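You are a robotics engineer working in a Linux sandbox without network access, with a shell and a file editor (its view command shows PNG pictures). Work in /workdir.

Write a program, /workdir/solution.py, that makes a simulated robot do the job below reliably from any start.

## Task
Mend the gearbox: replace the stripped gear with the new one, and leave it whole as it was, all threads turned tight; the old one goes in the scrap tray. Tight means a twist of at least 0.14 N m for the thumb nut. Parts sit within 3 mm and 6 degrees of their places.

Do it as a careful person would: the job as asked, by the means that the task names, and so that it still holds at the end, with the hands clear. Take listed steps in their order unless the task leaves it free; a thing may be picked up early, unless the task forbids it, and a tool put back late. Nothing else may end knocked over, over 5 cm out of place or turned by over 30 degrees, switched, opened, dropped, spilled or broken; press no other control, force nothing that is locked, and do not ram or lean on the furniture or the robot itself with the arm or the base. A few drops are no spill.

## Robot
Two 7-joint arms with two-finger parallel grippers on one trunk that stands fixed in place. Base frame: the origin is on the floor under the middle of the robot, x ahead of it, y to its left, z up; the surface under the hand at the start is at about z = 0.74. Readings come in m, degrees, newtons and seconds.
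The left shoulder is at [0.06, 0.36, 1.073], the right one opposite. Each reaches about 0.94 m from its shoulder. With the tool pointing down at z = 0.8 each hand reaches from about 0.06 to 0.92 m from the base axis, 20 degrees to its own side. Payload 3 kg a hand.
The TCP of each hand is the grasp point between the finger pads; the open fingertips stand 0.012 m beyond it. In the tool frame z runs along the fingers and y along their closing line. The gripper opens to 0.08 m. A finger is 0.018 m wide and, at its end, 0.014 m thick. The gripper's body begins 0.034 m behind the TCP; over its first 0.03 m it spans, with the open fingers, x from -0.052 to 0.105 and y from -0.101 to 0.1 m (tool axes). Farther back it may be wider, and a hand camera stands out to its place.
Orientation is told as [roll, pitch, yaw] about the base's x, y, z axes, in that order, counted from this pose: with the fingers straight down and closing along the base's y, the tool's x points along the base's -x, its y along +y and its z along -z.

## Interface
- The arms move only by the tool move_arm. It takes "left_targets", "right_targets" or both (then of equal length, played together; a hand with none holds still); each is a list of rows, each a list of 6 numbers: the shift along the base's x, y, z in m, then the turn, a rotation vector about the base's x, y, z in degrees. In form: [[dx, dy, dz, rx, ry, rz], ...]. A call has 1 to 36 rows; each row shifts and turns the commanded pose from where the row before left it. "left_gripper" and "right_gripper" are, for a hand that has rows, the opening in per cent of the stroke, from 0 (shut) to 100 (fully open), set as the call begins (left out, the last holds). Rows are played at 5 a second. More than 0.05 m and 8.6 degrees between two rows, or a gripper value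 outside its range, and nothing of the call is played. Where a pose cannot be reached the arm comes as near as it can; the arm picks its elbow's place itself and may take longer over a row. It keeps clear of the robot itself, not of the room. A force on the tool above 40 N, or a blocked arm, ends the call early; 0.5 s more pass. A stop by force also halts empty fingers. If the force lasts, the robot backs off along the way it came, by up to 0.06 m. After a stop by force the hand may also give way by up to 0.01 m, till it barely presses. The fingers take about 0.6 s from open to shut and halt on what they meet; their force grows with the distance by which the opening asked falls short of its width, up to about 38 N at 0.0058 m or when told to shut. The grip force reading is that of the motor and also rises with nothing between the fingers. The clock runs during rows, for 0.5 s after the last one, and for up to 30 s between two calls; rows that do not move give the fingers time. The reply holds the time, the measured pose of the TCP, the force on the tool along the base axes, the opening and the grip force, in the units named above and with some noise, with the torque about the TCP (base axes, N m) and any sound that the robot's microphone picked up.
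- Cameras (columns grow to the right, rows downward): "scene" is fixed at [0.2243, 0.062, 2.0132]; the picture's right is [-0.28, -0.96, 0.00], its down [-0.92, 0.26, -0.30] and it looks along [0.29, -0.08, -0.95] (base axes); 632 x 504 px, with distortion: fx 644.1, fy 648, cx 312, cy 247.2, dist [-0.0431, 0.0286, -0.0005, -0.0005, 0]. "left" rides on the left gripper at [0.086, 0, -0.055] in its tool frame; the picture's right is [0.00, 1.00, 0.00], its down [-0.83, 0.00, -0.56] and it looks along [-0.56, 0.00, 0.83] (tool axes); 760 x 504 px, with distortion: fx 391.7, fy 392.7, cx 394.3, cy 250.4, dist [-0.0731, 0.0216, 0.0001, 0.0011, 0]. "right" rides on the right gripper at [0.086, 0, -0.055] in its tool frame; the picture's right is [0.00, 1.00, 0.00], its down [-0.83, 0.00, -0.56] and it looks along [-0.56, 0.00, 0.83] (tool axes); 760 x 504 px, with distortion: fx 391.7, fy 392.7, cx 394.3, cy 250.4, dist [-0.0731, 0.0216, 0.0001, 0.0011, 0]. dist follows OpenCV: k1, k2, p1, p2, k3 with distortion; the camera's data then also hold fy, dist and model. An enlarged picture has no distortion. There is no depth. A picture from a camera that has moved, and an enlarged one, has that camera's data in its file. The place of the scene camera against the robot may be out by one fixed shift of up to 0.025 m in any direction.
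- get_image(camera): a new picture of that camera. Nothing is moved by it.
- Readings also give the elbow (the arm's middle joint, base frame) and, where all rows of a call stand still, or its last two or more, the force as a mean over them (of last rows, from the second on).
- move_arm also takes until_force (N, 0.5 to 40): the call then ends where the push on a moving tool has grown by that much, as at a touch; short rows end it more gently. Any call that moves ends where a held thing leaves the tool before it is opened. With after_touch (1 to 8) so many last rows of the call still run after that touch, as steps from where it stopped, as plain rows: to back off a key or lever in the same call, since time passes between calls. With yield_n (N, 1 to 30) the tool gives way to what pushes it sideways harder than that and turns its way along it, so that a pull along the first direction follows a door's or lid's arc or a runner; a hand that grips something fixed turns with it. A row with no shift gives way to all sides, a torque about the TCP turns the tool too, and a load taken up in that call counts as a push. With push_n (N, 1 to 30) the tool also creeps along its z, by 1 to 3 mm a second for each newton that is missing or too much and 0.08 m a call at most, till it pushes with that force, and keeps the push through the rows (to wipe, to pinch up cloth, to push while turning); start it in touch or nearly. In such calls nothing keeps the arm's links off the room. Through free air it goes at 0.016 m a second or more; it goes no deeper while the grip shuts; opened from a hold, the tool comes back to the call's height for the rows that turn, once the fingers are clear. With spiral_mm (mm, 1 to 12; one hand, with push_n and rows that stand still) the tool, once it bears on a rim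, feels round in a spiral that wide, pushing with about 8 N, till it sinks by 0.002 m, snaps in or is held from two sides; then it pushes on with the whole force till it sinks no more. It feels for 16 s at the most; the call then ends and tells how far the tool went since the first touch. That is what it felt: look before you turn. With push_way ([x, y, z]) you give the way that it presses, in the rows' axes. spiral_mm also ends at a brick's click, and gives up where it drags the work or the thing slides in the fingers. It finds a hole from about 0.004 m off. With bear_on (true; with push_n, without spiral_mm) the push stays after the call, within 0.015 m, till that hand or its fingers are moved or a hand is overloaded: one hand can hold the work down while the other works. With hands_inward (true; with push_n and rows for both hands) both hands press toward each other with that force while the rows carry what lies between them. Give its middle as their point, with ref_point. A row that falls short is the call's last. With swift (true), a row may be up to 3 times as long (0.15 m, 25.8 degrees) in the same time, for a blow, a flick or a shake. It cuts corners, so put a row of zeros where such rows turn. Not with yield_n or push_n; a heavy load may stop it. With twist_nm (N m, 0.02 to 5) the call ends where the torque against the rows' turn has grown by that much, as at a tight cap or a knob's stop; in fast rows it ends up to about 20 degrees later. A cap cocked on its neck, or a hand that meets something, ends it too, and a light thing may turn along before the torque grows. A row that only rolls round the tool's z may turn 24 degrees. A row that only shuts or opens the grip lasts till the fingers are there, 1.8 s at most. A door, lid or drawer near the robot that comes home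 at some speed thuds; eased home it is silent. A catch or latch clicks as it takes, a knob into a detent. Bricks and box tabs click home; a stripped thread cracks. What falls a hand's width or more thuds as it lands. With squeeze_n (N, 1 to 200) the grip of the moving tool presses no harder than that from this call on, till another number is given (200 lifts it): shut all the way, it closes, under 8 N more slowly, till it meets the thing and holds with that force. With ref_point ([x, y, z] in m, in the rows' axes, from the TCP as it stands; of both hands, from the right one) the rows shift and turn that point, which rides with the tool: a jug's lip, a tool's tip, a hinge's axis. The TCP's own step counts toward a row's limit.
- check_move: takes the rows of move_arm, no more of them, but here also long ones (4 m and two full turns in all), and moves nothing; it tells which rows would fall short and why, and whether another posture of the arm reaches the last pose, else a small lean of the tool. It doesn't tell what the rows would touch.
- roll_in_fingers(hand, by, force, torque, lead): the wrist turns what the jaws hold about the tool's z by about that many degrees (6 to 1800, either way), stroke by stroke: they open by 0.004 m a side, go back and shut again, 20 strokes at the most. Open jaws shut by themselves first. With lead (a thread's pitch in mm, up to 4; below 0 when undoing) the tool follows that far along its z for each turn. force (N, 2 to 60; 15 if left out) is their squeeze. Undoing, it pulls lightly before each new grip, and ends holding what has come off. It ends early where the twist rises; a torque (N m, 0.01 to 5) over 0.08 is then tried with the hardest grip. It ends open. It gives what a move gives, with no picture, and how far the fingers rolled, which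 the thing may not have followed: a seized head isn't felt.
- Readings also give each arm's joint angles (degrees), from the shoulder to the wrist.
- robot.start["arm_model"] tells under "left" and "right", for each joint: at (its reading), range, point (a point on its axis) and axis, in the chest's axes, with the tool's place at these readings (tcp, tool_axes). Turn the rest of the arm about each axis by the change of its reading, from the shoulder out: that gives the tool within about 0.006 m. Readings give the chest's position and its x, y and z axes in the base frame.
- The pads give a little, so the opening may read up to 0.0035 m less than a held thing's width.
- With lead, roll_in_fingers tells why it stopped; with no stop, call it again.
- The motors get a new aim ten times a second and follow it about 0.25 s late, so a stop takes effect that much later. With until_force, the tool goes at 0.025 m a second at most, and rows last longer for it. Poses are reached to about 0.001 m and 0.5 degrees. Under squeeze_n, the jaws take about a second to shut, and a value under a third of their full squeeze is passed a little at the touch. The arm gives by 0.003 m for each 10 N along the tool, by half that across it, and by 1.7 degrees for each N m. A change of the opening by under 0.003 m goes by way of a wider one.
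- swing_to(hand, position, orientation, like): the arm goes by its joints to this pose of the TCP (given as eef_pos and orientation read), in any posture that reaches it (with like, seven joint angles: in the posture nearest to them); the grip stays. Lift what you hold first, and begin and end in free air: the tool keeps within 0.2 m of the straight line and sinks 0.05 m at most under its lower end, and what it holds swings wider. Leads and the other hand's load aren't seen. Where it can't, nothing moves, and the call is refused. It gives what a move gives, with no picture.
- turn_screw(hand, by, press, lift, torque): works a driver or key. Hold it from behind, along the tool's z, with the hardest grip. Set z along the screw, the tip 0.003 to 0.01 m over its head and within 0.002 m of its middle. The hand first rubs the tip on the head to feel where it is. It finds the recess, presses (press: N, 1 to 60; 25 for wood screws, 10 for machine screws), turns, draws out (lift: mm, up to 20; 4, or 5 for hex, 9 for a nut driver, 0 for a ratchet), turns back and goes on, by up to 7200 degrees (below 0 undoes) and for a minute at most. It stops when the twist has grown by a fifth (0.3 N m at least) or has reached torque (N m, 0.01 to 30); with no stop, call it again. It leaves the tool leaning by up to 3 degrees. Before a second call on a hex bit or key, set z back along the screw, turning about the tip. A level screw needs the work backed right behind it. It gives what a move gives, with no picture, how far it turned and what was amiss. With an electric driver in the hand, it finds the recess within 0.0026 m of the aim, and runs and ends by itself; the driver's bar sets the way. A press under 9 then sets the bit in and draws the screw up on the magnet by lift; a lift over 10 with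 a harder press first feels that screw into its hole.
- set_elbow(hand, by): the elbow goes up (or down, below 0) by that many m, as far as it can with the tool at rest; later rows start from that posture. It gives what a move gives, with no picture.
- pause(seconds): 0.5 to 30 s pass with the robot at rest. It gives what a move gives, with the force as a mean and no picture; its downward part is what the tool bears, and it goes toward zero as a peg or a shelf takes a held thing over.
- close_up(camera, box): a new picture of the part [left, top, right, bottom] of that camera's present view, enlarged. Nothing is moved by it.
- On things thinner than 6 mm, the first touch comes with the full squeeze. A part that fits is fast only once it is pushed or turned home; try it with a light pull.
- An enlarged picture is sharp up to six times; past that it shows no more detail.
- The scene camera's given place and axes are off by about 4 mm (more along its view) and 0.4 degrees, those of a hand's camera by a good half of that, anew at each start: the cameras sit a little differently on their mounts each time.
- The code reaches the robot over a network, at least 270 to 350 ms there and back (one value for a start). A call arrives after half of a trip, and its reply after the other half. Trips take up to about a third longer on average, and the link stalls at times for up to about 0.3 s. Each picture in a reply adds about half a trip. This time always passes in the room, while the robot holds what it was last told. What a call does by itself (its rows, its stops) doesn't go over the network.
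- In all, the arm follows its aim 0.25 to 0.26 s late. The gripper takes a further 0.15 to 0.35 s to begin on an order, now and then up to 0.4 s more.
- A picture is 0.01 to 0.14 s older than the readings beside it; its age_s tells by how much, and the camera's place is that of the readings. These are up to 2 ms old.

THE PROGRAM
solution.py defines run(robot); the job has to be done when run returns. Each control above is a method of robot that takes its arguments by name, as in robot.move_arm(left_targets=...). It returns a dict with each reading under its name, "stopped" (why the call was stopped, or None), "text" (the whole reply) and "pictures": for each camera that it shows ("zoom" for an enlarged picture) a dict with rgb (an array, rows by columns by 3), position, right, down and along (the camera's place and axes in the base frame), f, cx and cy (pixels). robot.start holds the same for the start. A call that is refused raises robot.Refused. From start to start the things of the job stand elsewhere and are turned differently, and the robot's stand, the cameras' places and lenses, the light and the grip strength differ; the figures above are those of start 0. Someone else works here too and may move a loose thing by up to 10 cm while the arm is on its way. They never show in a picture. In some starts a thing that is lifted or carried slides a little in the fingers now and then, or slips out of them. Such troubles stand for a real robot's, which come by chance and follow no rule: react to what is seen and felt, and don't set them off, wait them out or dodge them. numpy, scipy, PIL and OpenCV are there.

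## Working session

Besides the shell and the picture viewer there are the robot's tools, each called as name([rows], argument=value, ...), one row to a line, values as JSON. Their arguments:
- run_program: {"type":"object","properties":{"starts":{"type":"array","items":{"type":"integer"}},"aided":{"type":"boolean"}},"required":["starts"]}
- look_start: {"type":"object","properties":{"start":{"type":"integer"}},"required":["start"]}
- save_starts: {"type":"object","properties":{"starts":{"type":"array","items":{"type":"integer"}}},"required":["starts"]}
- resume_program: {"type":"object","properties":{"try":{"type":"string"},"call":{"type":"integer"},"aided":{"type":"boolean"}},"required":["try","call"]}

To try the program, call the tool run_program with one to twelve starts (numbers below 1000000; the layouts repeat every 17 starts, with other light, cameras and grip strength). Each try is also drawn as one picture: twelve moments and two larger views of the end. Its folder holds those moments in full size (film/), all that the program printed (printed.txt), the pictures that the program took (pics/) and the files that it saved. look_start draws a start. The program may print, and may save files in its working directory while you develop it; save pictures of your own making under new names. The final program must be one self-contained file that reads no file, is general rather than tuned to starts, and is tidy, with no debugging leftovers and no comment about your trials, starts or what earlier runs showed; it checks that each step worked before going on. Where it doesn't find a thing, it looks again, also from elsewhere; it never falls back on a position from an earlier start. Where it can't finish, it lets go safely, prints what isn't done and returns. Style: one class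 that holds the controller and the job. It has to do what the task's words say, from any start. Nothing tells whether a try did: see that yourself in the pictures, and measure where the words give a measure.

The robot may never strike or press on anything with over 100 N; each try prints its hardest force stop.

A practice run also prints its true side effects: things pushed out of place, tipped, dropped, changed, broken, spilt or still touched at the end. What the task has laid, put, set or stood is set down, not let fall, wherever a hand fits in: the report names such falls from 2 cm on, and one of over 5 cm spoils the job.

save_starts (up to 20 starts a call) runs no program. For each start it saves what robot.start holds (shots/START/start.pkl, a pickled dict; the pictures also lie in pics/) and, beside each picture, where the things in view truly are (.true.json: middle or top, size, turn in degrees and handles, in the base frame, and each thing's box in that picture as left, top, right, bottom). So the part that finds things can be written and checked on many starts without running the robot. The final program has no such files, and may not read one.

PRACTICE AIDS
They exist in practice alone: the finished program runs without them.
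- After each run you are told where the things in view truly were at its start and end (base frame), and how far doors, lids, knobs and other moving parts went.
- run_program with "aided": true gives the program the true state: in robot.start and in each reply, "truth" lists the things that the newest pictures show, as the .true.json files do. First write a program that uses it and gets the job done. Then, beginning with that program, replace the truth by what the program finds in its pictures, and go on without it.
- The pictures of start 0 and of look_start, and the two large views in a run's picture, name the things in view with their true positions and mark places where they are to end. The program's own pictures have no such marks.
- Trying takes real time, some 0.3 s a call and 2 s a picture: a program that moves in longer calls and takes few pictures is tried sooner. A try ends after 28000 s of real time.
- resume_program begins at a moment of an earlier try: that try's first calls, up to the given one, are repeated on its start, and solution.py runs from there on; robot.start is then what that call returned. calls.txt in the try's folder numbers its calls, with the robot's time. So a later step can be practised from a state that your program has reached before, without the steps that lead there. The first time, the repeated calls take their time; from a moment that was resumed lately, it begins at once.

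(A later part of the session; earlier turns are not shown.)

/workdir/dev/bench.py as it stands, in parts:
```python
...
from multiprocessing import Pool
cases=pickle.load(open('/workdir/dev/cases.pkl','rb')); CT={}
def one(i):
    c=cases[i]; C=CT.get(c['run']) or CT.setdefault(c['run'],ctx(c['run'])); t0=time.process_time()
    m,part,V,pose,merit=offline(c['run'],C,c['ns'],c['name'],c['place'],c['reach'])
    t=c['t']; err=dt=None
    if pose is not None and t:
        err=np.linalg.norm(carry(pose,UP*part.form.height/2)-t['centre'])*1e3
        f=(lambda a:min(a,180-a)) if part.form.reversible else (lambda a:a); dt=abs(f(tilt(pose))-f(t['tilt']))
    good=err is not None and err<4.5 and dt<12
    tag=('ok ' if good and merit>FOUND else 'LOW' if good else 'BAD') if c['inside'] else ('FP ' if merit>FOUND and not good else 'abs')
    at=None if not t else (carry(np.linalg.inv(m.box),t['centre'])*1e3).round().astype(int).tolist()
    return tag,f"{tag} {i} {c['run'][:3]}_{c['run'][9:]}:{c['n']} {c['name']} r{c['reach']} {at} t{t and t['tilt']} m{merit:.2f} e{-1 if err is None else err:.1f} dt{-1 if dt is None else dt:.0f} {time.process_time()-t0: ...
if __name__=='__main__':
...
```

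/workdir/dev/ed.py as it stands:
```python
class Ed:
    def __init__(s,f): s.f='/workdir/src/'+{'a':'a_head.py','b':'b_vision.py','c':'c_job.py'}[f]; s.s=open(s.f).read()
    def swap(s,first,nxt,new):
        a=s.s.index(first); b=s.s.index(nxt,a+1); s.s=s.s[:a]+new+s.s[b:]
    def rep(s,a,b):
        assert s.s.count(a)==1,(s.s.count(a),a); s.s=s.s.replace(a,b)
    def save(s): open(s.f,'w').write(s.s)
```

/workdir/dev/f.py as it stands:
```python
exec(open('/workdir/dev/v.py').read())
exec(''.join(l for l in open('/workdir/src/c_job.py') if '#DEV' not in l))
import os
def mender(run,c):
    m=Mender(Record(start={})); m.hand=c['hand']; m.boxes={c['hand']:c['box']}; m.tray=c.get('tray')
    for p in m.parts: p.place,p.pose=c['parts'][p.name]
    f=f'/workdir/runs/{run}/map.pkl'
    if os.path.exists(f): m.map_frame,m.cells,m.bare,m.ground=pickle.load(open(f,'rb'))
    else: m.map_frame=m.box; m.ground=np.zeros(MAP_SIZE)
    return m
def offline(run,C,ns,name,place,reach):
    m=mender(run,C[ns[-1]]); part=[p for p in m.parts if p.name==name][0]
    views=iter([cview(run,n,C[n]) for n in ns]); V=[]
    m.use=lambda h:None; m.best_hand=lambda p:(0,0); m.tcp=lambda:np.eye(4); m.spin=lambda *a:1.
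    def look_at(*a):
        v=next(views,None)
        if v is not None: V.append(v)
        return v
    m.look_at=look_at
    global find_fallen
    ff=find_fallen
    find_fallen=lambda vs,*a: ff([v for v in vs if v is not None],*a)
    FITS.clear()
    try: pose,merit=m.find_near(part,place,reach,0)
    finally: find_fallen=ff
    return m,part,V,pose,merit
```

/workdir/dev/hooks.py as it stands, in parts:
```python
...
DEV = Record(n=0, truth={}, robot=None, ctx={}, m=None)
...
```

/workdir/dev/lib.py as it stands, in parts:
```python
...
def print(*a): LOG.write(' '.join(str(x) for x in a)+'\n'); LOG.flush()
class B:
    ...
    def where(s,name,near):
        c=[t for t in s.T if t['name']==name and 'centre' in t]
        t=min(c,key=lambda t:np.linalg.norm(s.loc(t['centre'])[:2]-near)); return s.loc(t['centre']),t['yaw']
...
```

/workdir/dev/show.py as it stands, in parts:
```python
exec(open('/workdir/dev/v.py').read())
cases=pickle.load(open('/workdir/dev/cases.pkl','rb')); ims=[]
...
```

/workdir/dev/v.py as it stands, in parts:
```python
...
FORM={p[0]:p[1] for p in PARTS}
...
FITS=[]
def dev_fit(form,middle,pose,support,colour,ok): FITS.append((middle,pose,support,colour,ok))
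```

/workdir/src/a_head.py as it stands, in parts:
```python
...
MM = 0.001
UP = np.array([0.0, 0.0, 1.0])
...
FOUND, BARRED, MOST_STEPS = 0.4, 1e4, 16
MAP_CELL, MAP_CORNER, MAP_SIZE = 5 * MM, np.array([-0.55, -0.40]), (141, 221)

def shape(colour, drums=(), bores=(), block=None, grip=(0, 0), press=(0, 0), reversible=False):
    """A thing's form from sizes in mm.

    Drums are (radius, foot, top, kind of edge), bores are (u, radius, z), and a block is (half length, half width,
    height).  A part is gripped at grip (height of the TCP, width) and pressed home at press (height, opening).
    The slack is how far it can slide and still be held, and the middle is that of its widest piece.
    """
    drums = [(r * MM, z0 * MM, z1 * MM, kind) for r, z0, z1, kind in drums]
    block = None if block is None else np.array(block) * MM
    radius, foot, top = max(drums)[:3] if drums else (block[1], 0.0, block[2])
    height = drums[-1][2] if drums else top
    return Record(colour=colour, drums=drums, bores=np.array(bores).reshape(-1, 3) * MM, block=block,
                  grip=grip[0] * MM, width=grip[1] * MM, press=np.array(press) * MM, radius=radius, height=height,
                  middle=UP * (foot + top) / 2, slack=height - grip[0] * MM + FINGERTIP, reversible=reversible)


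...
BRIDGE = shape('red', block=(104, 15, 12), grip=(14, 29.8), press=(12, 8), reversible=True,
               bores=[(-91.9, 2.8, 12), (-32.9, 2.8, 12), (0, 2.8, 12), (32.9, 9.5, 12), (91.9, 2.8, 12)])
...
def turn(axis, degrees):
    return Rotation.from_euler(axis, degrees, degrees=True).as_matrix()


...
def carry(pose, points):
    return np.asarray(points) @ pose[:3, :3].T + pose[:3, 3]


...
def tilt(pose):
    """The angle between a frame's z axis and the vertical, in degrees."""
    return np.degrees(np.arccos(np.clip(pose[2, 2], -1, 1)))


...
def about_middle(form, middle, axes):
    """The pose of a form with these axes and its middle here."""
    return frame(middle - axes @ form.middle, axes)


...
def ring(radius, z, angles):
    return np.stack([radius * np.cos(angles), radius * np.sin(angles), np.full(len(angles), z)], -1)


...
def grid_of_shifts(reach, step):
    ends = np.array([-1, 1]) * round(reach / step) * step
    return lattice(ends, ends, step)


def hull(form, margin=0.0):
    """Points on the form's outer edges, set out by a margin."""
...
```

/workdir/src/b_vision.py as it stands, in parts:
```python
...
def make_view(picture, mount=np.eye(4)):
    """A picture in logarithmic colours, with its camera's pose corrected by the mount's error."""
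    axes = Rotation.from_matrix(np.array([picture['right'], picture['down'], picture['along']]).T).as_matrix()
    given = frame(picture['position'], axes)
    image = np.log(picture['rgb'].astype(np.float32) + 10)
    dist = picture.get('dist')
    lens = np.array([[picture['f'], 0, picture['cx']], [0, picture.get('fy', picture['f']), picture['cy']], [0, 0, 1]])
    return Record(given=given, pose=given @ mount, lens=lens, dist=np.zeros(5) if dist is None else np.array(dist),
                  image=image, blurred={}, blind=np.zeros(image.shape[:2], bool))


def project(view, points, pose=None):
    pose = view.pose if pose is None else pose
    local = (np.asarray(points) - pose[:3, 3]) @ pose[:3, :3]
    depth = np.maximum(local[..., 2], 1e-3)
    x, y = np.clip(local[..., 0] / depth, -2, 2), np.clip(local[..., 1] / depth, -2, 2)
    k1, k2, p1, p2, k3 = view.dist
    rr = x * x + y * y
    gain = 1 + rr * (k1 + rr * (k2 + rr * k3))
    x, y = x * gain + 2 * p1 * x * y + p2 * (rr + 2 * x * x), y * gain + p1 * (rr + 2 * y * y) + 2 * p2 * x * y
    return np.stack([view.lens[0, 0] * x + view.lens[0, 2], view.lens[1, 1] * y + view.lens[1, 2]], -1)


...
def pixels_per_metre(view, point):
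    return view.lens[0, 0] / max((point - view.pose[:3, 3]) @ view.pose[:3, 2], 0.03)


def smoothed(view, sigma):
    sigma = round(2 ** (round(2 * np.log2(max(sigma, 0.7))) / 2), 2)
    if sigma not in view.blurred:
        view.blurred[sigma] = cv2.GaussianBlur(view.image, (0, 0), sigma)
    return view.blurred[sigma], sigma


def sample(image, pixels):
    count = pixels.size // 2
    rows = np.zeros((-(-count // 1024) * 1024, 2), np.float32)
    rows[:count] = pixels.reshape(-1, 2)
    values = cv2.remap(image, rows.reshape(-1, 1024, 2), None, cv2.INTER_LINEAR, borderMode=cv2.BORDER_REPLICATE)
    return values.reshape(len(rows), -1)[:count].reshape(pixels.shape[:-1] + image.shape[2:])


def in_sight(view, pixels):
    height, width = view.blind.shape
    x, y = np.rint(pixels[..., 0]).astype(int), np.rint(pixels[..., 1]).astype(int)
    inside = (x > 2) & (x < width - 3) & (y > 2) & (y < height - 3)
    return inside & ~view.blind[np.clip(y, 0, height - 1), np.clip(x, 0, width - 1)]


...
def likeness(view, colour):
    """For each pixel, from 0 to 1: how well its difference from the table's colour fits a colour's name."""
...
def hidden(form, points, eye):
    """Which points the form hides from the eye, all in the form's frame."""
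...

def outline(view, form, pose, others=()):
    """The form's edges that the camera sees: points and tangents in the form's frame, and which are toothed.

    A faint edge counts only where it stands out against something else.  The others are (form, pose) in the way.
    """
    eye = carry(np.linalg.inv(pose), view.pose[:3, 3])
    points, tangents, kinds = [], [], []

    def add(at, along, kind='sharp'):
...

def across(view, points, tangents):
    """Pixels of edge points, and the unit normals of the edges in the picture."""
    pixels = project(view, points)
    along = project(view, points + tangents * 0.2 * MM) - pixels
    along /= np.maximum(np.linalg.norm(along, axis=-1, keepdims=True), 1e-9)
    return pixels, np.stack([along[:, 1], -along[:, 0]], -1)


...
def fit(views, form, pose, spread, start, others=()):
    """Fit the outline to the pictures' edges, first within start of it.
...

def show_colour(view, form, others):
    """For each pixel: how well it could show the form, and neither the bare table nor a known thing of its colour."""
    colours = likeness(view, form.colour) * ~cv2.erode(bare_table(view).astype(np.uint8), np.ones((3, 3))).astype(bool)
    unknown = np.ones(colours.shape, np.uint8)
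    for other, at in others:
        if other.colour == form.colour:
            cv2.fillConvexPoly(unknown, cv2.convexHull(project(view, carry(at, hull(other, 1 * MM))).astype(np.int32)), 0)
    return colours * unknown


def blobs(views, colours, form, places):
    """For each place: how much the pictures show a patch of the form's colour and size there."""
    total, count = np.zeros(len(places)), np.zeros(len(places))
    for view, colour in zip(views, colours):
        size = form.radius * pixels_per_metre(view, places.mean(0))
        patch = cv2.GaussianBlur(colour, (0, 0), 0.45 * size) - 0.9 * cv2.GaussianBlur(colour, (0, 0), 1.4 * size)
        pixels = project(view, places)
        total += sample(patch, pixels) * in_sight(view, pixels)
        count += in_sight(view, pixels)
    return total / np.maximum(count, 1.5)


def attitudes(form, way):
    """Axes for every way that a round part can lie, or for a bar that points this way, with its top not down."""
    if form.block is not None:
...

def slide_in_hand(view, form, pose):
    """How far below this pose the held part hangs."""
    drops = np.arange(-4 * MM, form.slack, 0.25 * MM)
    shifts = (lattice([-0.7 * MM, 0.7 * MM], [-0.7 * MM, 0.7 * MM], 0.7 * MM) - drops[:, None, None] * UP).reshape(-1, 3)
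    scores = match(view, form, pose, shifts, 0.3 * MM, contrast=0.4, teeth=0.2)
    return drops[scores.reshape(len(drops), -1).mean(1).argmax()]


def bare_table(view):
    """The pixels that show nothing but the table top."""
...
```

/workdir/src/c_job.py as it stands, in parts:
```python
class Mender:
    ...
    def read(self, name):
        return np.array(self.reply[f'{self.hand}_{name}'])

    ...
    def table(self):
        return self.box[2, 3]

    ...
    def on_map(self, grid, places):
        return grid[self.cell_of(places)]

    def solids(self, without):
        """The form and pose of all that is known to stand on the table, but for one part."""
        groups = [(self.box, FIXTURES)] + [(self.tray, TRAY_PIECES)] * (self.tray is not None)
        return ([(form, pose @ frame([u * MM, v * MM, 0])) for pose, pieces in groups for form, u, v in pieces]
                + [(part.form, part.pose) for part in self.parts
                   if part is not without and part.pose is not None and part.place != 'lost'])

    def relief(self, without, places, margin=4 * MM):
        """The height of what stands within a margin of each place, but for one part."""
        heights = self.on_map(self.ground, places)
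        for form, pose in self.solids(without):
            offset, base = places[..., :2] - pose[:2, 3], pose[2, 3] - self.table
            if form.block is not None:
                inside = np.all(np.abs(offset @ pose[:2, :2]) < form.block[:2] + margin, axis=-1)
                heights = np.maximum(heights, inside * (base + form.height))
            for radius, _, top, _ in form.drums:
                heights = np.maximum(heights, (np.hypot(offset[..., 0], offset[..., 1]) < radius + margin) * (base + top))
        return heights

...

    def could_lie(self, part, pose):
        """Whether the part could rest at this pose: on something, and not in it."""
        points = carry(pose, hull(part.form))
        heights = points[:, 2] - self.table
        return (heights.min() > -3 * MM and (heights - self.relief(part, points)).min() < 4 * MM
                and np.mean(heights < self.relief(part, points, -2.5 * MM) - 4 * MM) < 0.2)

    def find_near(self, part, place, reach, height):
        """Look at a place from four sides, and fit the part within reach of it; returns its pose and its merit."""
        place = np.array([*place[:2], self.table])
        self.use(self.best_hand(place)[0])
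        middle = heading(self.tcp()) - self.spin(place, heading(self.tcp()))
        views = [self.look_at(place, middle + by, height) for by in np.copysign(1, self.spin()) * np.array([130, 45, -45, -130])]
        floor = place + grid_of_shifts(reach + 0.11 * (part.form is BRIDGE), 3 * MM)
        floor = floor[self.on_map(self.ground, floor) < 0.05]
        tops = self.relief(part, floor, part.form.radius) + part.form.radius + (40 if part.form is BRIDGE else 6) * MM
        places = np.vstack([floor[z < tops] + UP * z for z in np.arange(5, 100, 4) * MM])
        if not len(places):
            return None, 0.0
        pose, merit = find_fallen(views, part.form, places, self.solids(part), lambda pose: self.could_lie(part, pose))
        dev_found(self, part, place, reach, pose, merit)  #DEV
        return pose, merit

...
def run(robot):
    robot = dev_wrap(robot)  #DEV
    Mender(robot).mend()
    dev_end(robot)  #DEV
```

```bash
cd /workdir; cp -r src dev/src_v3; python - <<'E'
exec(open('/workdir/dev/ed.py').read())
e=Ed('b')
e.swap("def blobs(","def slide_in_hand",'''def colour_shown(views, colours, points):
    """For each set of points (..., point, 3): how much of it has the colour, in the two pictures that show most."""
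    shares = []
    for view, colour in zip(views, colours):
        pixels = project(view, points)
        shares.append((sample(colour, pixels) * in_sight(view, pixels)).mean(-1))
    return np.sort(shares, axis=0)[-2:].mean(0)


def edge_field(view, sigma):
    """For each pixel: a vector at twice the angle of its edge, as long as the edge is clear, from 0 to 1."""
    image, sigma = smoothed(view, sigma)
    if sigma not in view.fields:
        x, y = (cv2.Sobel(image, -1, *way, scale=sigma / 4) for way in ((1, 0), (0, 1)))
        xx, yy, xy = ((first * second).sum(-1) for first, second in ((x, x), (y, y), (x, y)))
        view.fields[sigma] = np.dstack([xx - yy, 2 * xy]) / (xx + yy + 0.1 ** 2)[..., None]
    return view.fields[sigma]


def alignment(views, form, pose, shifts, blur, others=()):
    """For each shift of the pose: how well the pictures' edges run along its outline, 1 at best and 0 by chance."""
    total, count = np.zeros(len(shifts)), 0.0
    for view in views:
        points, tangents, toothed = outline(view, form, pose, others)
        points, scale = carry(pose, points), pixels_per_metre(view, pose[:3, 3])
        x, y = across(view, points, tangents @ pose[:3, :3].T)[1].T
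        for group, width in ((~toothed, blur), (toothed, 1.1 * MM)):
            if group.any():
                pixels = project(view, points[group] + shifts[:, None])
                field, seen = sample(edge_field(view, width * scale), pixels), in_sight(view, pixels)
                total += (seen * (field[..., 0] * (x * x - y * y)[group] + field[..., 1] * (2 * x * y)[group])).sum(1)
                count = count + (0.5 + 0.5 * seen).sum(1)
    return total / np.maximum(count, 60)


def attitudes(form, places):
    """Axes for every way that a round part can lie, or that a bar can which covers these places."""
    if form.block is not None:
        way = np.linalg.svd(places[:, :2] - places[:, :2].mean(0), full_matrices=False)[2][0]
        return turn('ZYX', np.array(list(product((-3, 0, 3, 177, 180, 183), range(-24, 25, 4), range(-90, 90, 15))))
                    + [np.degrees(np.arctan2(way[1], way[0])), 0, 0])
    return turn('ZY', [[yaw, slope] for slope in range(0, 91 if form.reversible else 181, 10)
                       for yaw in np.linspace(0, 360, int(27 * np.sin(np.radians(slope))) + 1, endpoint=False)])


def resting(points, heights, cells, play):
    """Lower a body with these points about its middle over each cell (row, column) of a map of heights.

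    Returns the height of its middle, and whether it then touches within play on all sides of it.
    """
    stride = [heights.shape[1], 1]
    gaps = points[:, 2] - heights.ravel()[(cells @ stride)[:, None] + np.rint(points[:, 1::-1] / FINE_CELL).astype(int) @ stride]
    least = gaps.min(1, keepdims=True)
    sides = points @ ring(1, 0, np.arange(8) * np.pi / 4).T > -play
    return -least[:, 0], ((gaps < least + play).astype(np.float32) @ sides.astype(np.float32)).all(1)


def find_fallen(views, form, floor, pin, others):
    """The best fit of a part, however it rests on the floor (rows by columns of places) or hangs on its pin (places).

    Returns its pose and its merit.
    """
    colours = [show_colour(view, form, others) for view in views]
    points = hull(form) - form.middle
    core, rim = 0.7 * points[::len(points) // 24], int(np.linalg.norm(points, axis=1).max() / FINE_CELL) + 2
    cells = np.indices(np.subtract(floor.shape[:2], 2 * rim)).reshape(2, -1).T + rim
    levels = np.arange(5 * MM, form.radius + 8 * MM, 6 * MM)[:, None, None] * UP
    shown = colour_shown(views, colours, (floor[tuple(cells.T)] + levels)[:, :, None]).max(0) > 0.5
    cells, guesses = cells[shown], {}
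    if len(cells) < 3:
        return None, 0.0
    heights = np.ascontiguousarray(floor[..., 2])
    for axes in attitudes(form, floor[tuple(cells.T)]):
        tops, steady = resting(points @ axes.T, heights, cells, 0.1 * form.radius + 0.4 * MM)
        middles = np.vstack([np.c_[floor[tuple(cells.T)][:, :2], tops][steady], pin])
        colour = colour_shown(views, colours, middles[:, None] + core @ axes.T)
        middles, colour = middles[colour > 0.5], colour[colour > 0.5]
        tiles = np.floor(middles[:, :2] / 0.05) @ [1000, 1]
        for tile in np.unique(tiles):
            here, centre = middles[tiles == tile], middles[tiles == tile].mean(0)
            scores = alignment(views, form, about_middle(form, centre, axes), here - centre, 0.7 * MM) * (1 + colour[tiles == tile])
            key = tile, round(tilt(axes) / 10)
            if scores.max() > guesses.get(key, [0])[0]:
                guesses[key] = scores.max(), about_middle(form, here[scores.argmax()], axes)
    best, best_merit = None, 0.0
    for score, guess in sorted(guesses.values(), key=lambda guess: -guess[0])[:12]:
        pose, _ = fit(views, form, guess, np.array([1.5 * MM] * 3 + [4.0] * 3), 2.0 * MM, others)
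        colour = colour_shown(views, colours, carry(pose, form.middle + core))
        merit = alignment(views, form, pose, np.zeros((1, 3)), 0.35 * MM, others)[0] * (1 + colour) / 2
        dev_fit(form, guess, pose, score, colour, merit)  #DEV
        if merit > best_merit:
            best, best_merit = pose, merit
    return best, best_merit


''')
e.rep("image=image, blurred={}, blind","image=image, blurred={}, fields={}, blind")
e.save()
e=Ed('a')
e.rep("MAP_CELL, MAP_CORNER","FINE_CELL = 2 * MM\nMAP_CELL, MAP_CORNER")
e.save()
e=Ed('c')
e.swap("    def could_lie","    def find_near","")
e.swap("        floor = place + grid_of_shifts(reach + 0.11","        dev_found","""        floor = place + grid_of_shifts(reach + (0.2 if part.form is BRIDGE else 0.04), FINE_CELL)
        floor[:, 2] += np.where(self.on_map(self.ground, floor) < 0.05, self.relief(part, floor, -0.5 * MM, False), 0.5)
        pin = carry(self.box @ part.seat, part.form.middle + grid_of_shifts(4 * MM, FINE_CELL))
        pin = np.vstack([pin + UP * z for z in np.arange(0, part.tip - part.seat[2, 3] + 4 * MM, FINE_CELL)])
        pose, merit = find_fallen(views, part.form, floor.reshape(int(np.sqrt(len(floor))), -1, 3), pin, self.solids(part))
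""")
e.rep("""    def relief(self, without, places, margin=4 * MM):
        \"\"\"The height of what stands within a margin of each place, but for one part.\"\"\"
        heights = self.on_map(self.ground, places)
""","""    def relief(self, without, places, margin=4 * MM, unknown=True):
        \"\"\"The height of what stands within a margin of each place, but for one part; unknown things count if asked.\"\"\"
        heights = self.on_map(self.ground, places) * unknown
""")
e.save()
s=open('/workdir/dev/v.py').read().replace("def dev_fit(form,middle,pose,support,colour,ok): FITS.append((middle,pose,support,colour,ok))","def dev_fit(form,*a): FITS.append(a)")
open('/workdir/dev/v.py','w').write(s)
s=open('/workdir/dev/bench.py').read().replace("good and merit>FOUND","good and merit>THR").replace("'FP ' if merit>FOUND","'FP ' if merit>THR").replace("cases=pickle","THR=0.25; cases=pickle")
s=s.replace("    return tag,f\"","    rival=max([f[4] for f in FITS if t and np.linalg.norm(carry(f[1],UP*part.form.height/2)-t['centre'])>part.form.radius]+[0])\n    return tag,f\"").replace(" m{merit:.2f}"," m{merit:.2f} rival{rival:.2f}")
open('/workdir/dev/bench.py','w').write(s)
E
cat > dev/dbg.py <<'E'
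src=open('/workdir/dev/bench.py').read().split("if __name__")[0]; exec(src)
def dbg(i):
    r=one(i); t=cases[i]['t']; form=FORM[cases[i]['name']]; out=[r[1]]
    off=lambda p:f"{((carry(p,UP*form.height/2)-t['centre'])*1e3).round().astype(int)} t{tilt(p):.0f}"
    for g,p,score,col,merit in sorted(FITS,key=lambda f:-f[4])[:4]: out.append(f"     guess {off(g)} s{score/2:.2f} fit {off(p)} col {col:.2f} merit {merit:.2f}")
    return '\n'.join(out)
with Pool(2) as p: print('\n'.join(p.map(dbg,[int(a) for a in sys.argv[1:]],1)))
E
time python dev/dbg.py 47 49 68 42 60 78 93 75 15 91
```

```text
ok  47 020_3:253 output gear r0.12 [68, -137, 14] t125 m0.60 rival0.29 e1.1 dt0 66s
     guess [ 2 -2  1] t120 s0.37 fit [ 0 -1  0] t125 col 0.99 merit 0.60
     guess [-19  12  15] t60 s0.17 fit [-20  11  16] t55 col 0.52 merit 0.29
     guess [85 43 19] t120 s0.21 fit [85 43 19] t119 col 0.50 merit 0.22
     guess [76  1 21] t130 s0.19 fit [77  2 21] t130 col 0.56 merit 0.21
ok  49 020_3:290 output gear r0.12 [133, -49, 14] t125 m0.59 rival0.19 e1.7 dt3 64s
     guess [ 2 -1  1] t120 s0.46 fit [ 1 -1  0] t122 col 1.00 merit 0.59
     guess [-12  11   5] t170 s0.25 fit [-11  12   4] t168 col 0.96 merit 0.27
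     guess [-6  5  4] t0 s0.28 fit [-6  5  4] t1 col 1.00 merit 0.27
     guess [-14  11   4] t180 s0.24 fit [-13  11   4] t178 col 0.96 merit 0.25
ok  68 020_5:245 output gear r0.12 [-26, 97, 15] t125 m0.54 rival0.19 e1.4 dt0 54s
     guess [-1  1  0] t120 s0.37 fit [ 0  1 -1] t125 col 1.00 merit 0.54
     guess [ 9 -4  3] t0 s0.25 fit [ 9 -4  3] t2 col 1.00 merit 0.28
     guess [9 2 3] t0 s0.27 fit [8 2 3] t1 col 1.00 merit 0.28
     guess [9 2 7] t10 s0.25 fit [9 1 7] t11 col 1.00 merit 0.25
BAD 42 020_2:305 sleeve r0.12 [-58, -53, 6] t90 m0.55 rival0.55 e178.8 dt22 80s
     guess [   5 -179    3] t70 s0.26 fit [   5 -179    3] t68 col 1.00 merit 0.55
     guess [ 1 -1  0] t90 s0.39 fit [ 1 -1  0] t92 col 1.00 merit 0.45
     guess [-3 -1  3] t50 s0.40 fit [-3 -1  3] t55 col 1.00 merit 0.43
     guess [-149   91    3] t50 s0.27 fit [-149   92    3] t45 col 1.00 merit 0.33
BAD 60 020_3:625 sleeve r0.12 [-18, -151, 10] t90 m0.25 rival0.25 e130.5 dt30 74s
     guess [126  24  21] t60 s0.24 fit [127  24  22] t60 col 1.00 merit 0.25
     guess [-4 -8 22] t50 s0.23 fit [-3 -8 23] t48 col 0.53 merit 0.22
     guess [-52  76  -1] t50 s0.23 fit [-52  75  -1] t49 col 1.00 merit 0.21
     guess [ 0  6 -1] t50 s0.22 fit [ 0  6 -1] t50 col 0.75 merit 0.19
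BAD 78 020_5:497 sleeve r0.12 [-32, 59, 7] t90 m0.36 rival0.28 e3.4 dt39 79s
     guess [0 3 1] t50 s0.41 fit [0 3 1] t51 col 1.00 merit 0.36
     guess [0 3 1] t40 s0.35 fit [0 3 1] t40 col 1.00 merit 0.30
     guess [ 0  1 -1] t90 s0.35 fit [ 0  2 -1] t92 col 1.00 merit 0.30
     guess [ 80 -31   1] t40 s0.32 fit [ 80 -31   1] t41 col 1.00 merit 0.28
ok  93 020_7:581 bridge r0.12 [0, 61, 6] t0 m0.87 rival0.43 e0.9 dt2 51s
     guess [0 0 0] t0 s0.76 fit [0 1 0] t2 col 0.94 merit 0.87
     guess [0 2 4] t15 s0.44 fit [0 1 3] t15 col 0.94 merit 0.43
     guess [10 32  0] t0 s0.39 fit [ 9 32  0] t2 col 0.96 merit 0.43
     guess [-16 -56   0] t0 s0.33 fit [-16 -56   0] t2 col 0.81 merit 0.36
ok  75 020_5:414 new gear r0.12 [-2, -55, 23] t44 m0.51 rival0.14 e1.4 dt2 59s
     guess [0 0 0] t40 s0.44 fit [ 1  1 -1] t42 col 0.53 merit 0.51
     guess [ 6 -3 -8] t140 s0.34 fit [ 6 -2 -8] t140 col 0.54 merit 0.36
     guess [ 3  0 -5] t150 s0.26 fit [ 4  0 -6] t149 col 0.46 merit 0.27
     guess [-2  3  0] t50 s0.32 fit [-1  4  1] t49 col 0.70 merit 0.27
ok  15 019_15:478 new gear r0.12 [-37, 5, 75] t41 m0.45 rival0.29 e0.3 dt1 85s
     guess [ 0  0 -1] t40 s0.37 fit [0 0 0] t40 col 0.52 merit 0.45
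     guess [-1 -1 -2] t50 s0.26 fit [-2 -1 -1] t48 col 0.48 merit 0.36
     guess [-42 -12 -24] t110 s0.26 fit [-41 -12 -26] t109 col 0.94 merit 0.29
     guess [ -8  -4 -11] t150 s0.28 fit [ -8  -4 -11] t151 col 0.51 merit 0.29
ok  91 020_7:464 sleeve r0.12 [-33, 0, 57] t0 m0.35 rival0.34 e0.7 dt1 89s
     guess [ 0 -1 -1] t0 s0.30 fit [ 0 -1  0] t1 col 1.00 merit 0.35
     guess [115 -82 -39] t40 s0.32 fit [114 -82 -39] t40 col 1.00 merit 0.34
     guess [-2  0 -1] t10 s0.30 fit [-1 -1  0] t11 col 1.00 merit 0.33
     guess [115 -80 -39] t40 s0.29 fit [114 -81 -39] t40 col 1.00 merit 0.32
real	6m32.626s
user	11m29.436s
sys	0m13.415s
```

```bash
cd /workdir; cat > dev/prof.py <<'E'
import cProfile,pstats,sys
src=open('/workdir/dev/bench.py').read().split("if __name__")[0]
exec(src)
_r=resting
N=[]
def resting(*a):
    o=_r(*a); N.append((len(o[1]),o[1].sum())); return o
cProfile.run(f'print(one({sys.argv[1]})[1])','/tmp/p'); print(len(N),np.mean(N,0))
import io; s=io.StringIO(); pstats.Stats('/tmp/p',stream=s).sort_stats('cumtime').print_stats(18); print('\n'.join(l[:110] for l in s.getvalue().splitlines()[12:] if l.strip()))
E
python dev/prof.py 49 > /tmp/a.txt & python dev/prof.py 42; wait; cat /tmp/a.txt
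```

```text
BAD 42 020_2:305 sleeve r0.12 [-58, -53, 6] t90 m0.55 rival0.55 e178.8 dt22 103s
174 [9958.   3390.51]
        1    0.001    0.001  107.521  107.521 <string>:487(find_near)
        1    0.000    0.000  107.463  107.463 <string>:22(<lambda>)
        1    1.316    1.316  107.462  107.462 <string>:599(find_fallen)
     3920    8.693    0.002   85.916    0.022 <string>:561(alignment)
    15920    4.615    0.000   40.326    0.003 <string>:298(outline)
    49512   21.516    0.000   26.877    0.001 <string>:210(project)
    63680    2.238    0.000   18.386    0.000 <string>:311(circle)
      187    0.152    0.001   10.704    0.057 <string>:542(colour_shown)
    16666    6.620    0.000   10.086    0.001 <string>:249(in_sight)
   191176    3.660    0.000    9.594    0.000 <string>:174(ring)
    15920    0.880    0.000    8.184    0.001 <string>:339(across)
    16836    0.857    0.000    6.841    0.000 <string>:241(sample)
ok  49 020_3:290 output gear r0.12 [133, -49, 14] t125 m0.59 rival0.19 e1.7 dt3 87s
320 [4495.    982.26]
        1    0.001    0.001   92.390   92.390 <string>:487(find_near)
        1    0.000    0.000   92.338   92.338 <string>:22(<lambda>)
        1    0.760    0.760   92.338   92.338 <string>:599(find_fallen)
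     2469    5.360    0.002   67.728    0.027 <string>:561(alignment)
    10116    4.368    0.000   37.666    0.004 <string>:298(outline)
    41732   13.188    0.000   17.127    0.000 <string>:210(project)
    40464    1.487    0.000   12.234    0.000 <string>:311(circle)
      320    0.169    0.001   11.729    0.037 /workdir/dev/prof.py:6(resting)
      320   10.127    0.032   11.539    0.036 <string>:587(resting)
    27432    3.833    0.000    9.303    0.000 <string>:277(hidden)
   162150    3.045    0.000    8.251    0.000 <string>:174(ring)
    20284    4.229    0.000    7.114    0.000 <string>:249(in_sight)
      333    0.129    0.000    6.789    0.020 <string>:542(colour_shown)
```

```bash
cd /workdir; python - <<'E'
exec(open('/workdir/dev/ed.py').read())
e=Ed('b')
e.swap("def outline(","def across(",'''def sharp_edges(form):
    """Points on the form's edges, their tangents, and the kind of edge."""
    edges = []

    def circle(radius, z, kind='sharp', u=0.0):
        angles = np.linspace(0, 2 * np.pi, int(np.clip(radius / MM * 4, 20, 48)), endpoint=False)
        edges.extend(zip(ring(radius, z, angles) + [u, 0, 0], ring(1, 0, angles + np.pi / 2), [kind] * len(angles)))

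    for radius, z0, z1, kind in form.drums:
        for z in (z0, z1):
            if not any(wider > radius and foot <= z <= top for wider, foot, top, _ in form.drums):
                circle(radius, z, kind)
    for u, radius, z in form.bores:
        circle(radius, z, u=u)
    if form.block is not None:
        length, width, height = form.block
        for side, z in product((-1, 1), (0, height)):
            edges += [([u, side * width, z], [1, 0, 0], 'sharp') for u in np.linspace(-length, length, 34)[1:-1]]
            edges += [([side * length, v, z], [0, 1, 0], 'sharp') for v in np.linspace(-width, width, 14)[1:-1]]
    return [np.array(column) for column in zip(*edges)]


def outline(view, form, pose, others=()):
    """The form's edges and flanks that the camera sees: points and tangents in the form's frame, and which are toothed.

    A faint edge counts only where it stands out against something else.  The others are (form, pose) in the way.
    """
    eye = (view.pose - pose)[:3, 3] @ pose[:3, :3]
    form.edges = form.edges or sharp_edges(form)
    pieces = [form.edges]
    for radius, z0, z1, kind in form.drums:
        spread = np.arccos(min(radius / max(np.hypot(eye[0], eye[1]), 1e-6), 1.0))
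        if kind != 'toothed' and spread > 0.5 and z1 - z0 > 4 * MM:
            flanks = ring(radius, z0, np.arctan2(eye[1], eye[0]) + np.array([-spread, spread]))
            pieces.append(((flanks + np.arange(1, 5)[:, None, None] * (z1 - z0) / 5 * UP).reshape(8, 3), [UP] * 8, [kind] * 8))
    points, tangents, kinds = (np.concatenate(column) for column in zip(*pieces))
    keep = ~hidden(form, points, eye)
    if 'faint' in kinds:
        keep &= (kinds != 'faint') | ~hidden(form, points, 2 * points - eye)
    for other, at in others:
        inverse = np.linalg.inv(at)
        keep &= ~hidden(other, carry(inverse @ pose, points), carry(inverse, view.pose[:3, 3]))
    return points[keep], tangents[keep], kinds[keep] == 'toothed'


''')
e.swap("def show_colour(","def edge_field",'''def show_colour(view, form, others):
    """For each pixel: how well it could show the form and not a known thing of its colour, and whether it is bare table."""
    colours = likeness(view, form.colour)
    for other, at in others:
        if other.colour == form.colour:
            cv2.fillConvexPoly(colours, cv2.convexHull(project(view, carry(at, hull(other, 1 * MM))).astype(np.int32)), 0)
    bare = cv2.erode(bare_table(view).astype(np.float32), np.ones((3, 3)))
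    return np.dstack([colours * (1 - bare), bare])


def colour_shown(views, colours, points):
    """For each set of points (..., point, 3): how much of it has the colour in the two pictures that show most.

    It is none where the pictures see through to the table.
    """
    shares = []
    for view, colour in zip(views, colours):
        pixels = project(view, points)
        shares.append((sample(colour, pixels) * in_sight(view, pixels)[..., None]).mean(-2))
    colour, bare = np.moveaxis(shares, -1, 0)
    return np.sort(colour, axis=0)[-2:].mean(0) * (bare.mean(0) < 0.3)


''')
e.swap("def resting(","    best, best_merit = None, 0.0\n    for score",'''def resting(form, axes, floor, cells):
    """The places of the form's middle where it rests with these axes, lowered over the cells of the floor.

    It must be borne on both sides along its slope and must not be overhanging across it.
    """
    points, play = (hull(form) - form.middle) @ axes.T, 0.1 * form.radius + 0.4 * MM
    points = points[points[:, 2] < points[:, 2].min() + 0.045]
    under = cells[:, None] + np.rint(points[:, :2] / FINE_CELL).astype(int) @ [1, floor.columns]
    heights = (floor.solid[under] - points[:, 2]).max(1)
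    touching = floor.near[under] - points[:, 2] > heights[:, None] - play
    ways = ring(1, 0, np.arctan2(axes[1, 2], axes[0, 2]) + np.arange(4) * np.pi / 2)
    beyond = points @ ways.T > [2 * MM, -play, 2 * MM, -play]
    return (floor.places[cells] + heights[:, None] * UP)[(touching @ beyond.astype(np.float32)).all(1)]


def find_fallen(views, form, floor, pin, others):
    """The best fit of a part, however it rests on the floor or hangs on its pin; returns its pose and its merit.

    The floor is a square grid of places with the heights of what is solid there and of what is near, and with the
    cells to be searched.  The pin is a list of places.
    """
    colours = [show_colour(view, form, others) for view in views]
    core = 0.7 * (hull(form) - form.middle)
    core, guesses = core[::len(core) // 24], {}
    above = floor.places[floor.cells] + floor.solid[floor.cells, None] * UP
    shown = [colour_shown(views, colours, above[:, None] + ring(0.3 * form.radius, z, np.arange(3) * 2.1))
             for z in np.arange(6 * MM, form.radius + 8 * MM, 6 * MM)]
    cells = floor.cells[np.max(shown, axis=0) > 0.4]
    for axes in attitudes(form, floor.places[cells]):
        middles = np.vstack([resting(form, axes, floor, cells), pin])
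        colour = colour_shown(views, colours, middles[:, None] + core @ axes.T)
        tiles = np.floor(middles[:, :2] / 0.06) @ [1000, 1]
        for tile in np.unique(tiles[colour > 0.4]):
            chosen = (tiles == tile) & (colour > 0.4)
            here, key = middles[chosen], (tile, round(tilt(axes) / 10))
            scores = alignment(views, form, about_middle(form, here.mean(0), axes), here - here.mean(0), 0.7 * MM)
            scores *= 1 + colour[chosen]
            if scores.max() > guesses.get(key, [0])[0]:
                guesses[key] = scores.max(), about_middle(form, here[scores.argmax()], axes)
''')
e.rep("""    if form.block is not None:
        way = np.linalg.svd(places""","""    if len(places) < 3:
        return []
    if form.block is not None:
        way = np.linalg.svd(places""")
e.rep("""    local = (np.asarray(points) - pose[:3, 3]) @ pose[:3, :3]
    depth = np.maximum(local[..., 2], 1e-3)
    x, y = np.clip(local[..., 0] / depth, -2, 2), np.clip(local[..., 1] / depth, -2, 2)
""","""    x, y, depth = np.tensordot(pose[:3, :3].T, points - pose[:3, 3], (1, -1))
    depth = np.maximum(depth, np.maximum(np.abs(x) + np.abs(y), 1e-3) / 3)
    x, y = x / depth, y / depth
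""")
e.save()
e=Ed('a')
e.rep("reversible=reversible)","reversible=reversible,\n                  edges=None)")
e.save()
e=Ed('c')
e.swap("        floor = place + grid_of_shifts(reach + (0.2","        pin = carry","""        reach += 0.1 * (part.form is BRIDGE)
        shifts = grid_of_shifts(reach + np.linalg.norm(hull(part.form), axis=1).max() + 4 * MM, FINE_CELL)
        places = place + shifts
        cells = np.flatnonzero((np.abs(shifts).max(1) <= reach) & (self.on_map(self.ground, places) < 0.05))
        solid, near = (self.relief(part, places, margin, False).astype(np.float32) for margin in (-1.5 * MM, 2.5 * MM))
        floor = Record(places=places, columns=int(np.sqrt(len(places))), solid=solid, near=near, cells=cells)
""")
e.rep("floor.reshape(int(np.sqrt(len(floor))), -1, 3), pin","floor, pin")
e.save()
E
sed -i 's/N.append((len(o\[1\]),o\[1\].sum()))/N.append((len(a[3]),len(o)))/' dev/prof.py
python dev/prof.py 49 > /tmp/a.txt & python dev/prof.py 42; wait; cat /tmp/a.txt
```

```text
ok  42 020_2:305 sleeve r0.12 [-58, -53, 6] t90 m0.45 rival0.32 e1.5 dt1 50s
174 [6163.   1624.13]
        1    0.001    0.001   53.465   53.465 <string>:487(find_near)
        1    0.000    0.000   53.374   53.374 <string>:22(<lambda>)
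        1    0.629    0.629   53.374   53.374 <string>:613(find_fallen)
     2977    4.967    0.002   38.043    0.013 <string>:570(alignment)
    38412   11.784    0.000   17.612    0.000 <string>:211(project)
    12148    2.556    0.000    8.490    0.001 <string>:321(outline)
      188    0.418    0.002    7.205    0.038 <string>:547(colour_shown)
    12148    0.645    0.000    7.203    0.001 <string>:344(across)
    12900    3.778    0.000    5.961    0.000 <string>:250(in_sight)
    13140    0.513    0.000    4.217    0.000 <string>:242(sample)
   167223    3.888    0.000    3.888    0.000 {method 'reduce' of 'numpy.ufunc' objects}
    19348    1.613    0.000    3.638    0.000 <string>:278(hidden)
    13140    3.410    0.000    3.410    0.000 {remap}
ok  49 020_3:290 output gear r0.12 [133, -49, 14] t125 m0.66 rival0.18 e1.2 dt0 44s
320 [2923.    575.98]
        1    0.001    0.001   46.892   46.892 <string>:487(find_near)
        1    0.000    0.000   46.788   46.788 <string>:22(<lambda>)
        1    0.463    0.463   46.788   46.788 <string>:613(find_fallen)
     1711    2.831    0.002   26.479    0.015 <string>:570(alignment)
    29764    7.550    0.000   11.691    0.000 <string>:211(project)
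      320    0.032    0.000    8.665    0.027 /workdir/dev/prof.py:6(resting)
      320    7.495    0.023    8.632    0.027 <string>:598(resting)
     7084    2.108    0.000    8.629    0.001 <string>:321(outline)
      337    0.407    0.001    6.772    0.020 <string>:547(colour_shown)
    14380    2.653    0.000    4.465    0.000 <string>:250(in_sight)
     7084    0.404    0.000    4.460    0.001 <string>:344(across)
    14284    1.762    0.000    4.214    0.000 <string>:278(hidden)
   158287    4.066    0.000    4.066    0.000 {method 'reduce' of 'numpy.ufunc' objects}
       12    0.041    0.003    3.311    0.276 <string>:407(fit)
```

```bash
cd /workdir; nohup python dev/bench.py > /tmp/bench1.txt 2>&1 &
cd /workdir; sleep 2; for r in 020_start2 020_start5 020_start3; do echo "## $r"; grep -v '^steady\|^convey\|TRUE in\|look\|seconds=0.5\|gripper=100' runs/$r/log.txt | sed -n '/DROP sleeve/,$p' | cut -c1-150 | head -34; done
```

```text
## 020_start2
DROP sleeve [-34.03 -19.71 100.44]
TROUBLE let fall
  291 577.3 r1 gripper=31.4 [-21.5 -70.4  61. ] y82.1 j-31 F[0 0 0] T0.0 w25.5 g0 
  292 579.0 r4  [-20.1 -70.6 136.7] y82.1 j-33 F[ 0  2 -1] T0.02 w25.5 g0 
  293 580.0 r1  [-23.5 -70.2 141.5] y82.1 j-33 F[ 0 -1  0] T0.01 w25.5 g0 
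== sleeve lost -> table
FOUND 305 sleeve merit 0.90 at [-56.93 -52.37   3.54] tilt 93.79 | true [-58.35 -52.52   5.99] 90
== sleeve astray -> table
roomiest sleeve 361.22 319.58 lean 31.05 spin 30.58
plan sleeve [170 -28 -14   3   0] lift 22.76 width 12.00 down [ 0.96 -0.22 -0.19] left 33.54
  306 610.7 r20 gripper=32.5 [-52.7 -58.4 138. ] y77.9 j5 F[0 0 0] T-0.01 w26.1 g0 
  307 611.8 r1 gripper=32.5 [-54.3 -61.2 142.1] y78.2 j5 F[0 0 1] T0.01 w26.1 g0 
  308 616.9 r21 until=4 [-54.5 -61.8  40.1] y78.2 j18 F[0 0 0] T-0.02 w26.1 g0 
  309 618.2 r1  [-51.6 -61.5  41.8] y78.1 j17 F[ 0 -1 -1] T0.0 w26.1 g0 
  310 620.5 r6 until=4 [-56.  -54.8  32. ] y78.1 j16 F[ 1  0 -1] T0.03 w26.1 g0 row 6 (right hand): F changed by as much as was asked; the commanded p
  311 621.8 r1 squeeze=30 gripper=0 [-55.  -54.5  31.8] y78.1 j16 F[0 0 0] T0.01 w0.0 g23 
TROUBLE the fingers did not close on the sleeve
  312 623.3 r1 gripper=12.5 [-54.9 -54.5  32.1] y78.1 j16 F[ 1 -1  0] T-0.04 w10.0 g0 
  313 625.2 r5  [-56.  -55.9 140.6] y78.1 j4 F[-1  0 -1] T0.01 w9.9 g0 
  314 627.0 r4  [-54.8 -54.5 139.1] y75.0 j-29 F[ 0 -1  0] T0.03 w9.9 g0 
== sleeve lost -> table
FOUND 326 sleeve merit 0.90 at [-59.36 -48.25   5.67] tilt 94.37 | true [-58.35 -52.52   5.99] 90
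== sleeve astray -> table
roomiest sleeve 296.36 215.94 lean 19.70 spin 107.16
plan sleeve [200  14 -14   3   0] lift 15.45 width 12.00 down [ 0.9   0.38 -0.21] left 31.92
  327 660.5 r29 gripper=32.5 [-54.1 -53.1 139.5] y-14.3 j53 F[0 0 0] T0.01 w25.6 g0 
  328 665.6 r21 until=4 [-54.  -53.3  38.1] y-14.0 j56 F[ 0  0 -2] T0.01 w25.6 g0 
  329 666.7 r1  [-56.  -52.8  38.7] y-14.0 j56 F[0 0 0] T0.02 w25.6 g0 
  330 668.8 r6 until=4 [-57.5 -48.7  24.1] y-14.0 j55 F[ 0 -1  0] T0.05 w25.5 g0 
  331 670.3 r1 squeeze=30 gripper=0 [-57.4 -49.1  23.2] y-14.0 j55 F[1 0 0] T-0.03 w0.0 g25 
TROUBLE the fingers did not close on the sleeve
  332 671.8 r1 gripper=12.5 [-57.3 -49.1  23.2] y-14.0 j55 F[0 0 0] T0.0 w9.8 g0 
  333 673.6 r5  [-58.1 -50.8 142.9] y-14.0 j53 F[ 0  0 -1] T0.03 w9.8 g0 
  334 674.8 r1  [-58.  -48.  141.1] y-14.0 j53 F[0 1 0] T0.02 w9.8 g0 
## 020_start5
DROP sleeve [-39.98  54.79  89.67]
TROUBLE let fall
  484 1005.4 l1 gripper=32 [-34.4   0.4  99.4] y-103.1 j-47 F[1 0 0] T0.0 w25.4 g0 
  485 1006.6 l2  [-34.1  -0.2 139.7] y-103.1 j-48 F[ 0  0 -1] T0.0 w25.4 g0 
== sleeve lost -> seat
FOUND 497 sleeve merit 0.90 at [-28.04  59.67   5.31] tilt 87.44 | true [-31.85  58.59   7.32] 90
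  498 1034.8 l16  [-478.1 -255.7  282.9] y0.1 j-10 F[0 0 0] T0.01 w79.6 g0 
FOUND 511 sleeve merit 0.90 at [-28.56  58.05   6.5 ] tilt 87.32 | true [-31.54  57.5    7.  ] 90
== sleeve astray -> seat
roomiest sleeve 650.60 300.46 lean 40.12 spin 69.87
plan sleeve [220  28  30   3   0] lift 21.03 width 12.00 down [-0.55 -0.57 -0.61] left 15.77
  512 1066.7 r13 gripper=32.5 [-40.6  54.9 141.3] y145.0 j-116 F[0 0 0] T-0.06 w25.4 g0 
  513 1071.5 r21 until=4 [-41.   56.7  58.9] y144.5 j-113 F[0 0 1] T0.0 w25.4 g0 row 19 (right hand): F changed by as much as was asked; the commanded
TROUBLE the hand met something on its way down
  514 1072.8 r1 gripper=44.2 [-40.5  56.3  59.1] y144.2 j-113 F[1 3 0] T-0.15 w35.7 g0 
  515 1074.4 r4  [-40.8  55.  140.1] y144.5 j-116 F[0 0 0] T0.0 w35.7 g0 
  516 1076.6 r6  [-41.   57.  139.8] y136.8 j-134 F[0 0 0] T-0.01 w35.7 g0 
== sleeve lost -> seat
FOUND 528 sleeve merit 0.90 at [-29.02  60.3    5.94] tilt 94.59 | true [-31.54  57.5    7.  ] 90
== sleeve astray -> seat
roomiest sleeve 568.22 285.37 lean 15.00 spin 93.42
plan sleeve [210   0  15   3   0] lift 9.08 width 12.00 down [0.85 0.5  0.15] left 52.35
  529 1107.7 r27 gripper=32.5 [-32.   56.8 139.9] y131.1 j-122 F[ 1  1 -1] T-0.02 w26.1 g0 
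  530 1113.1 r22 until=4 [-33.   57.5  41.2] y131.0 j-122 F[1 0 0] T0.0 w26.1 g0 row 22 (right hand): F changed by as much as was asked; the commanded
TROUBLE the hand met something on its way down
  531 1114.6 r1 gripper=45.1 [-33.8  58.4  41.5] y131.0 j-122 F[-2  4  0] T-0.01 w35.4 g0 
  532 1116.4 r4  [-31.9  56.7 141.5] y131.0 j-122 F[0 1 1] T0.03 w36.0 g0 
  533 1117.5 r1  [-35.   58.2 139.6] y130.9 j-122 F[0 0 0] T-0.01 w36.0 g0 
  534 1118.8 r2  [-33.1  58.2 139.9] y131.2 j-129 F[ 1 -1 -1] T0.01 w36.0 g0 
== sleeve lost -> seat
FOUND 546 sleeve merit 0.90 at [-29.11  60.32   5.8 ] tilt 92.46 | true [-31.54  57.5    7.  ] 90
== sleeve astray -> seat
roomiest sleeve 599.34 228.55 lean 19.70 spin 94.14
plan sleeve [210 -14 -14   3   0] lift 15.32 width 12.00 down [ 0.8   0.47 -0.37] left 20.37
## 020_start3
DROP sleeve [-35.44 -30.39 100.23]
TROUBLE let fall
  612 1403.6 l1 gripper=31.9 [-59.9 -67.1  59. ] y-85.6 j-48 F[0 0 0] T-0.03 w25.4 g0 
  613 1405.3 l4  [-58.3 -67.5 139. ] y-85.6 j-50 F[-1 -1 -1] T-0.01 w25.4 g0 
== sleeve lost -> table
FOUND 625 sleeve merit 0.90 at [ -17.78 -150.33    9.36] tilt 90.66 | true [ -18.31 -150.59    9.98] 90
FOUND 637 sleeve merit 0.90 at [ -18.04 -151.33    9.81] tilt 88.55 | true [ -18.31 -150.59    9.98] 90
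== sleeve astray -> table
roomiest sleeve 129.55 124.46 lean 31.05 spin 41.63
plan sleeve [350  14 -28   0   0] lift 9.53 width 12.00 down [ 0.83 -0.28 -0.49] left 14.35
  638 1454.9 l10 gripper=32.5 [ -27.3 -150.1  140.2] y-143.8 j-117 F[ 0  0 -1] T-0.03 w25.7 g0 
  639 1460.3 l22 until=4 [ -27.2 -149.3   38.8] y-143.9 j-119 F[-1  1  1] T0.04 w25.9 g0 row 22 (left hand): F changed by as much as was asked; the co
TROUBLE the hand met something on its way down
  640 1461.6 l1 gripper=44.9 [ -26.8 -148.9   40. ] y-143.9 j-119 F[0 0 2] T0.01 w35.5 g0 
  641 1463.5 l5  [ -26.8 -149.7  137.6] y-143.9 j-117 F[ 0  0 -1] T0.01 w35.6 g0 
  642 1465.3 l4  [ -27.4 -148.7  139.8] y-140.4 j-96 F[0 0 0] T0.02 w35.6 g0 
== sleeve lost -> table
FOUND 654 sleeve merit 0.90 at [ -19.92 -153.6     9.21] tilt 90.59 | true [ -20.59 -154.17    9.98] 90
== sleeve astray -> table
roomiest sleeve 181.30 167.43 lean 46.68 spin 71.05
plan sleeve [330  14  45   0   0] lift 10.67 width 12.00 down [-0.7   0.42 -0.57] left 22.93
  655 1494.6 l24 gripper=32.5 [ -11.1 -165.8  141.1] y-131.8 j-33 F[0 2 0] T-0.04 w26.7 g0 
  656 1500.2 l22 until=4 [ -11.5 -165.2   37.3] y-131.7 j-21 F[0 0 0] T0.03 w26.7 g0 row 22 (left hand): F changed by as much as was asked; the comman
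TROUBLE the hand met something on its way down
  657 1501.4 l1 gripper=45.9 [ -11.5 -165.3   37.4] y-131.7 j-21 F[1 1 1] T0.04 w36.2 g0 
  658 1503.3 l5  [ -13.7 -166.1  138.2] y-131.8 j-32 F[ 0  1 -1] T-0.03 w36.2 g0 
  659 1504.4 l1  [  -9.8 -164.9  140.5] y-131.7 j-33 F[0 0 0] T-0.01 w36.2 g0 
  660 1506.5 l6  [ -10.9 -165.   140.7] y-139.7 j-97 F[0 1 0] T-0.03 w36.2 g0 
== sleeve lost -> table
FOUND 672 sleeve merit 0.90 at [ -20.34 -153.43    8.89] tilt 89.94 | true [ -20.8  -153.19    9.98] 90
== sleeve astray -> table
roomiest sleeve 188.11 177.01 lean 32.83 spin 97.79
plan sleeve [350 -14  30   0   0] lift 10.57 width 12.00 down [ 0.62 -0.58  0.53] left 22.94
  673 1532.1 l5 gripper=32.5 [ -28.6 -149.9  139. ] y17.7 j28 F[ 0 -1  1] T0.02 w26.6 g0 
```

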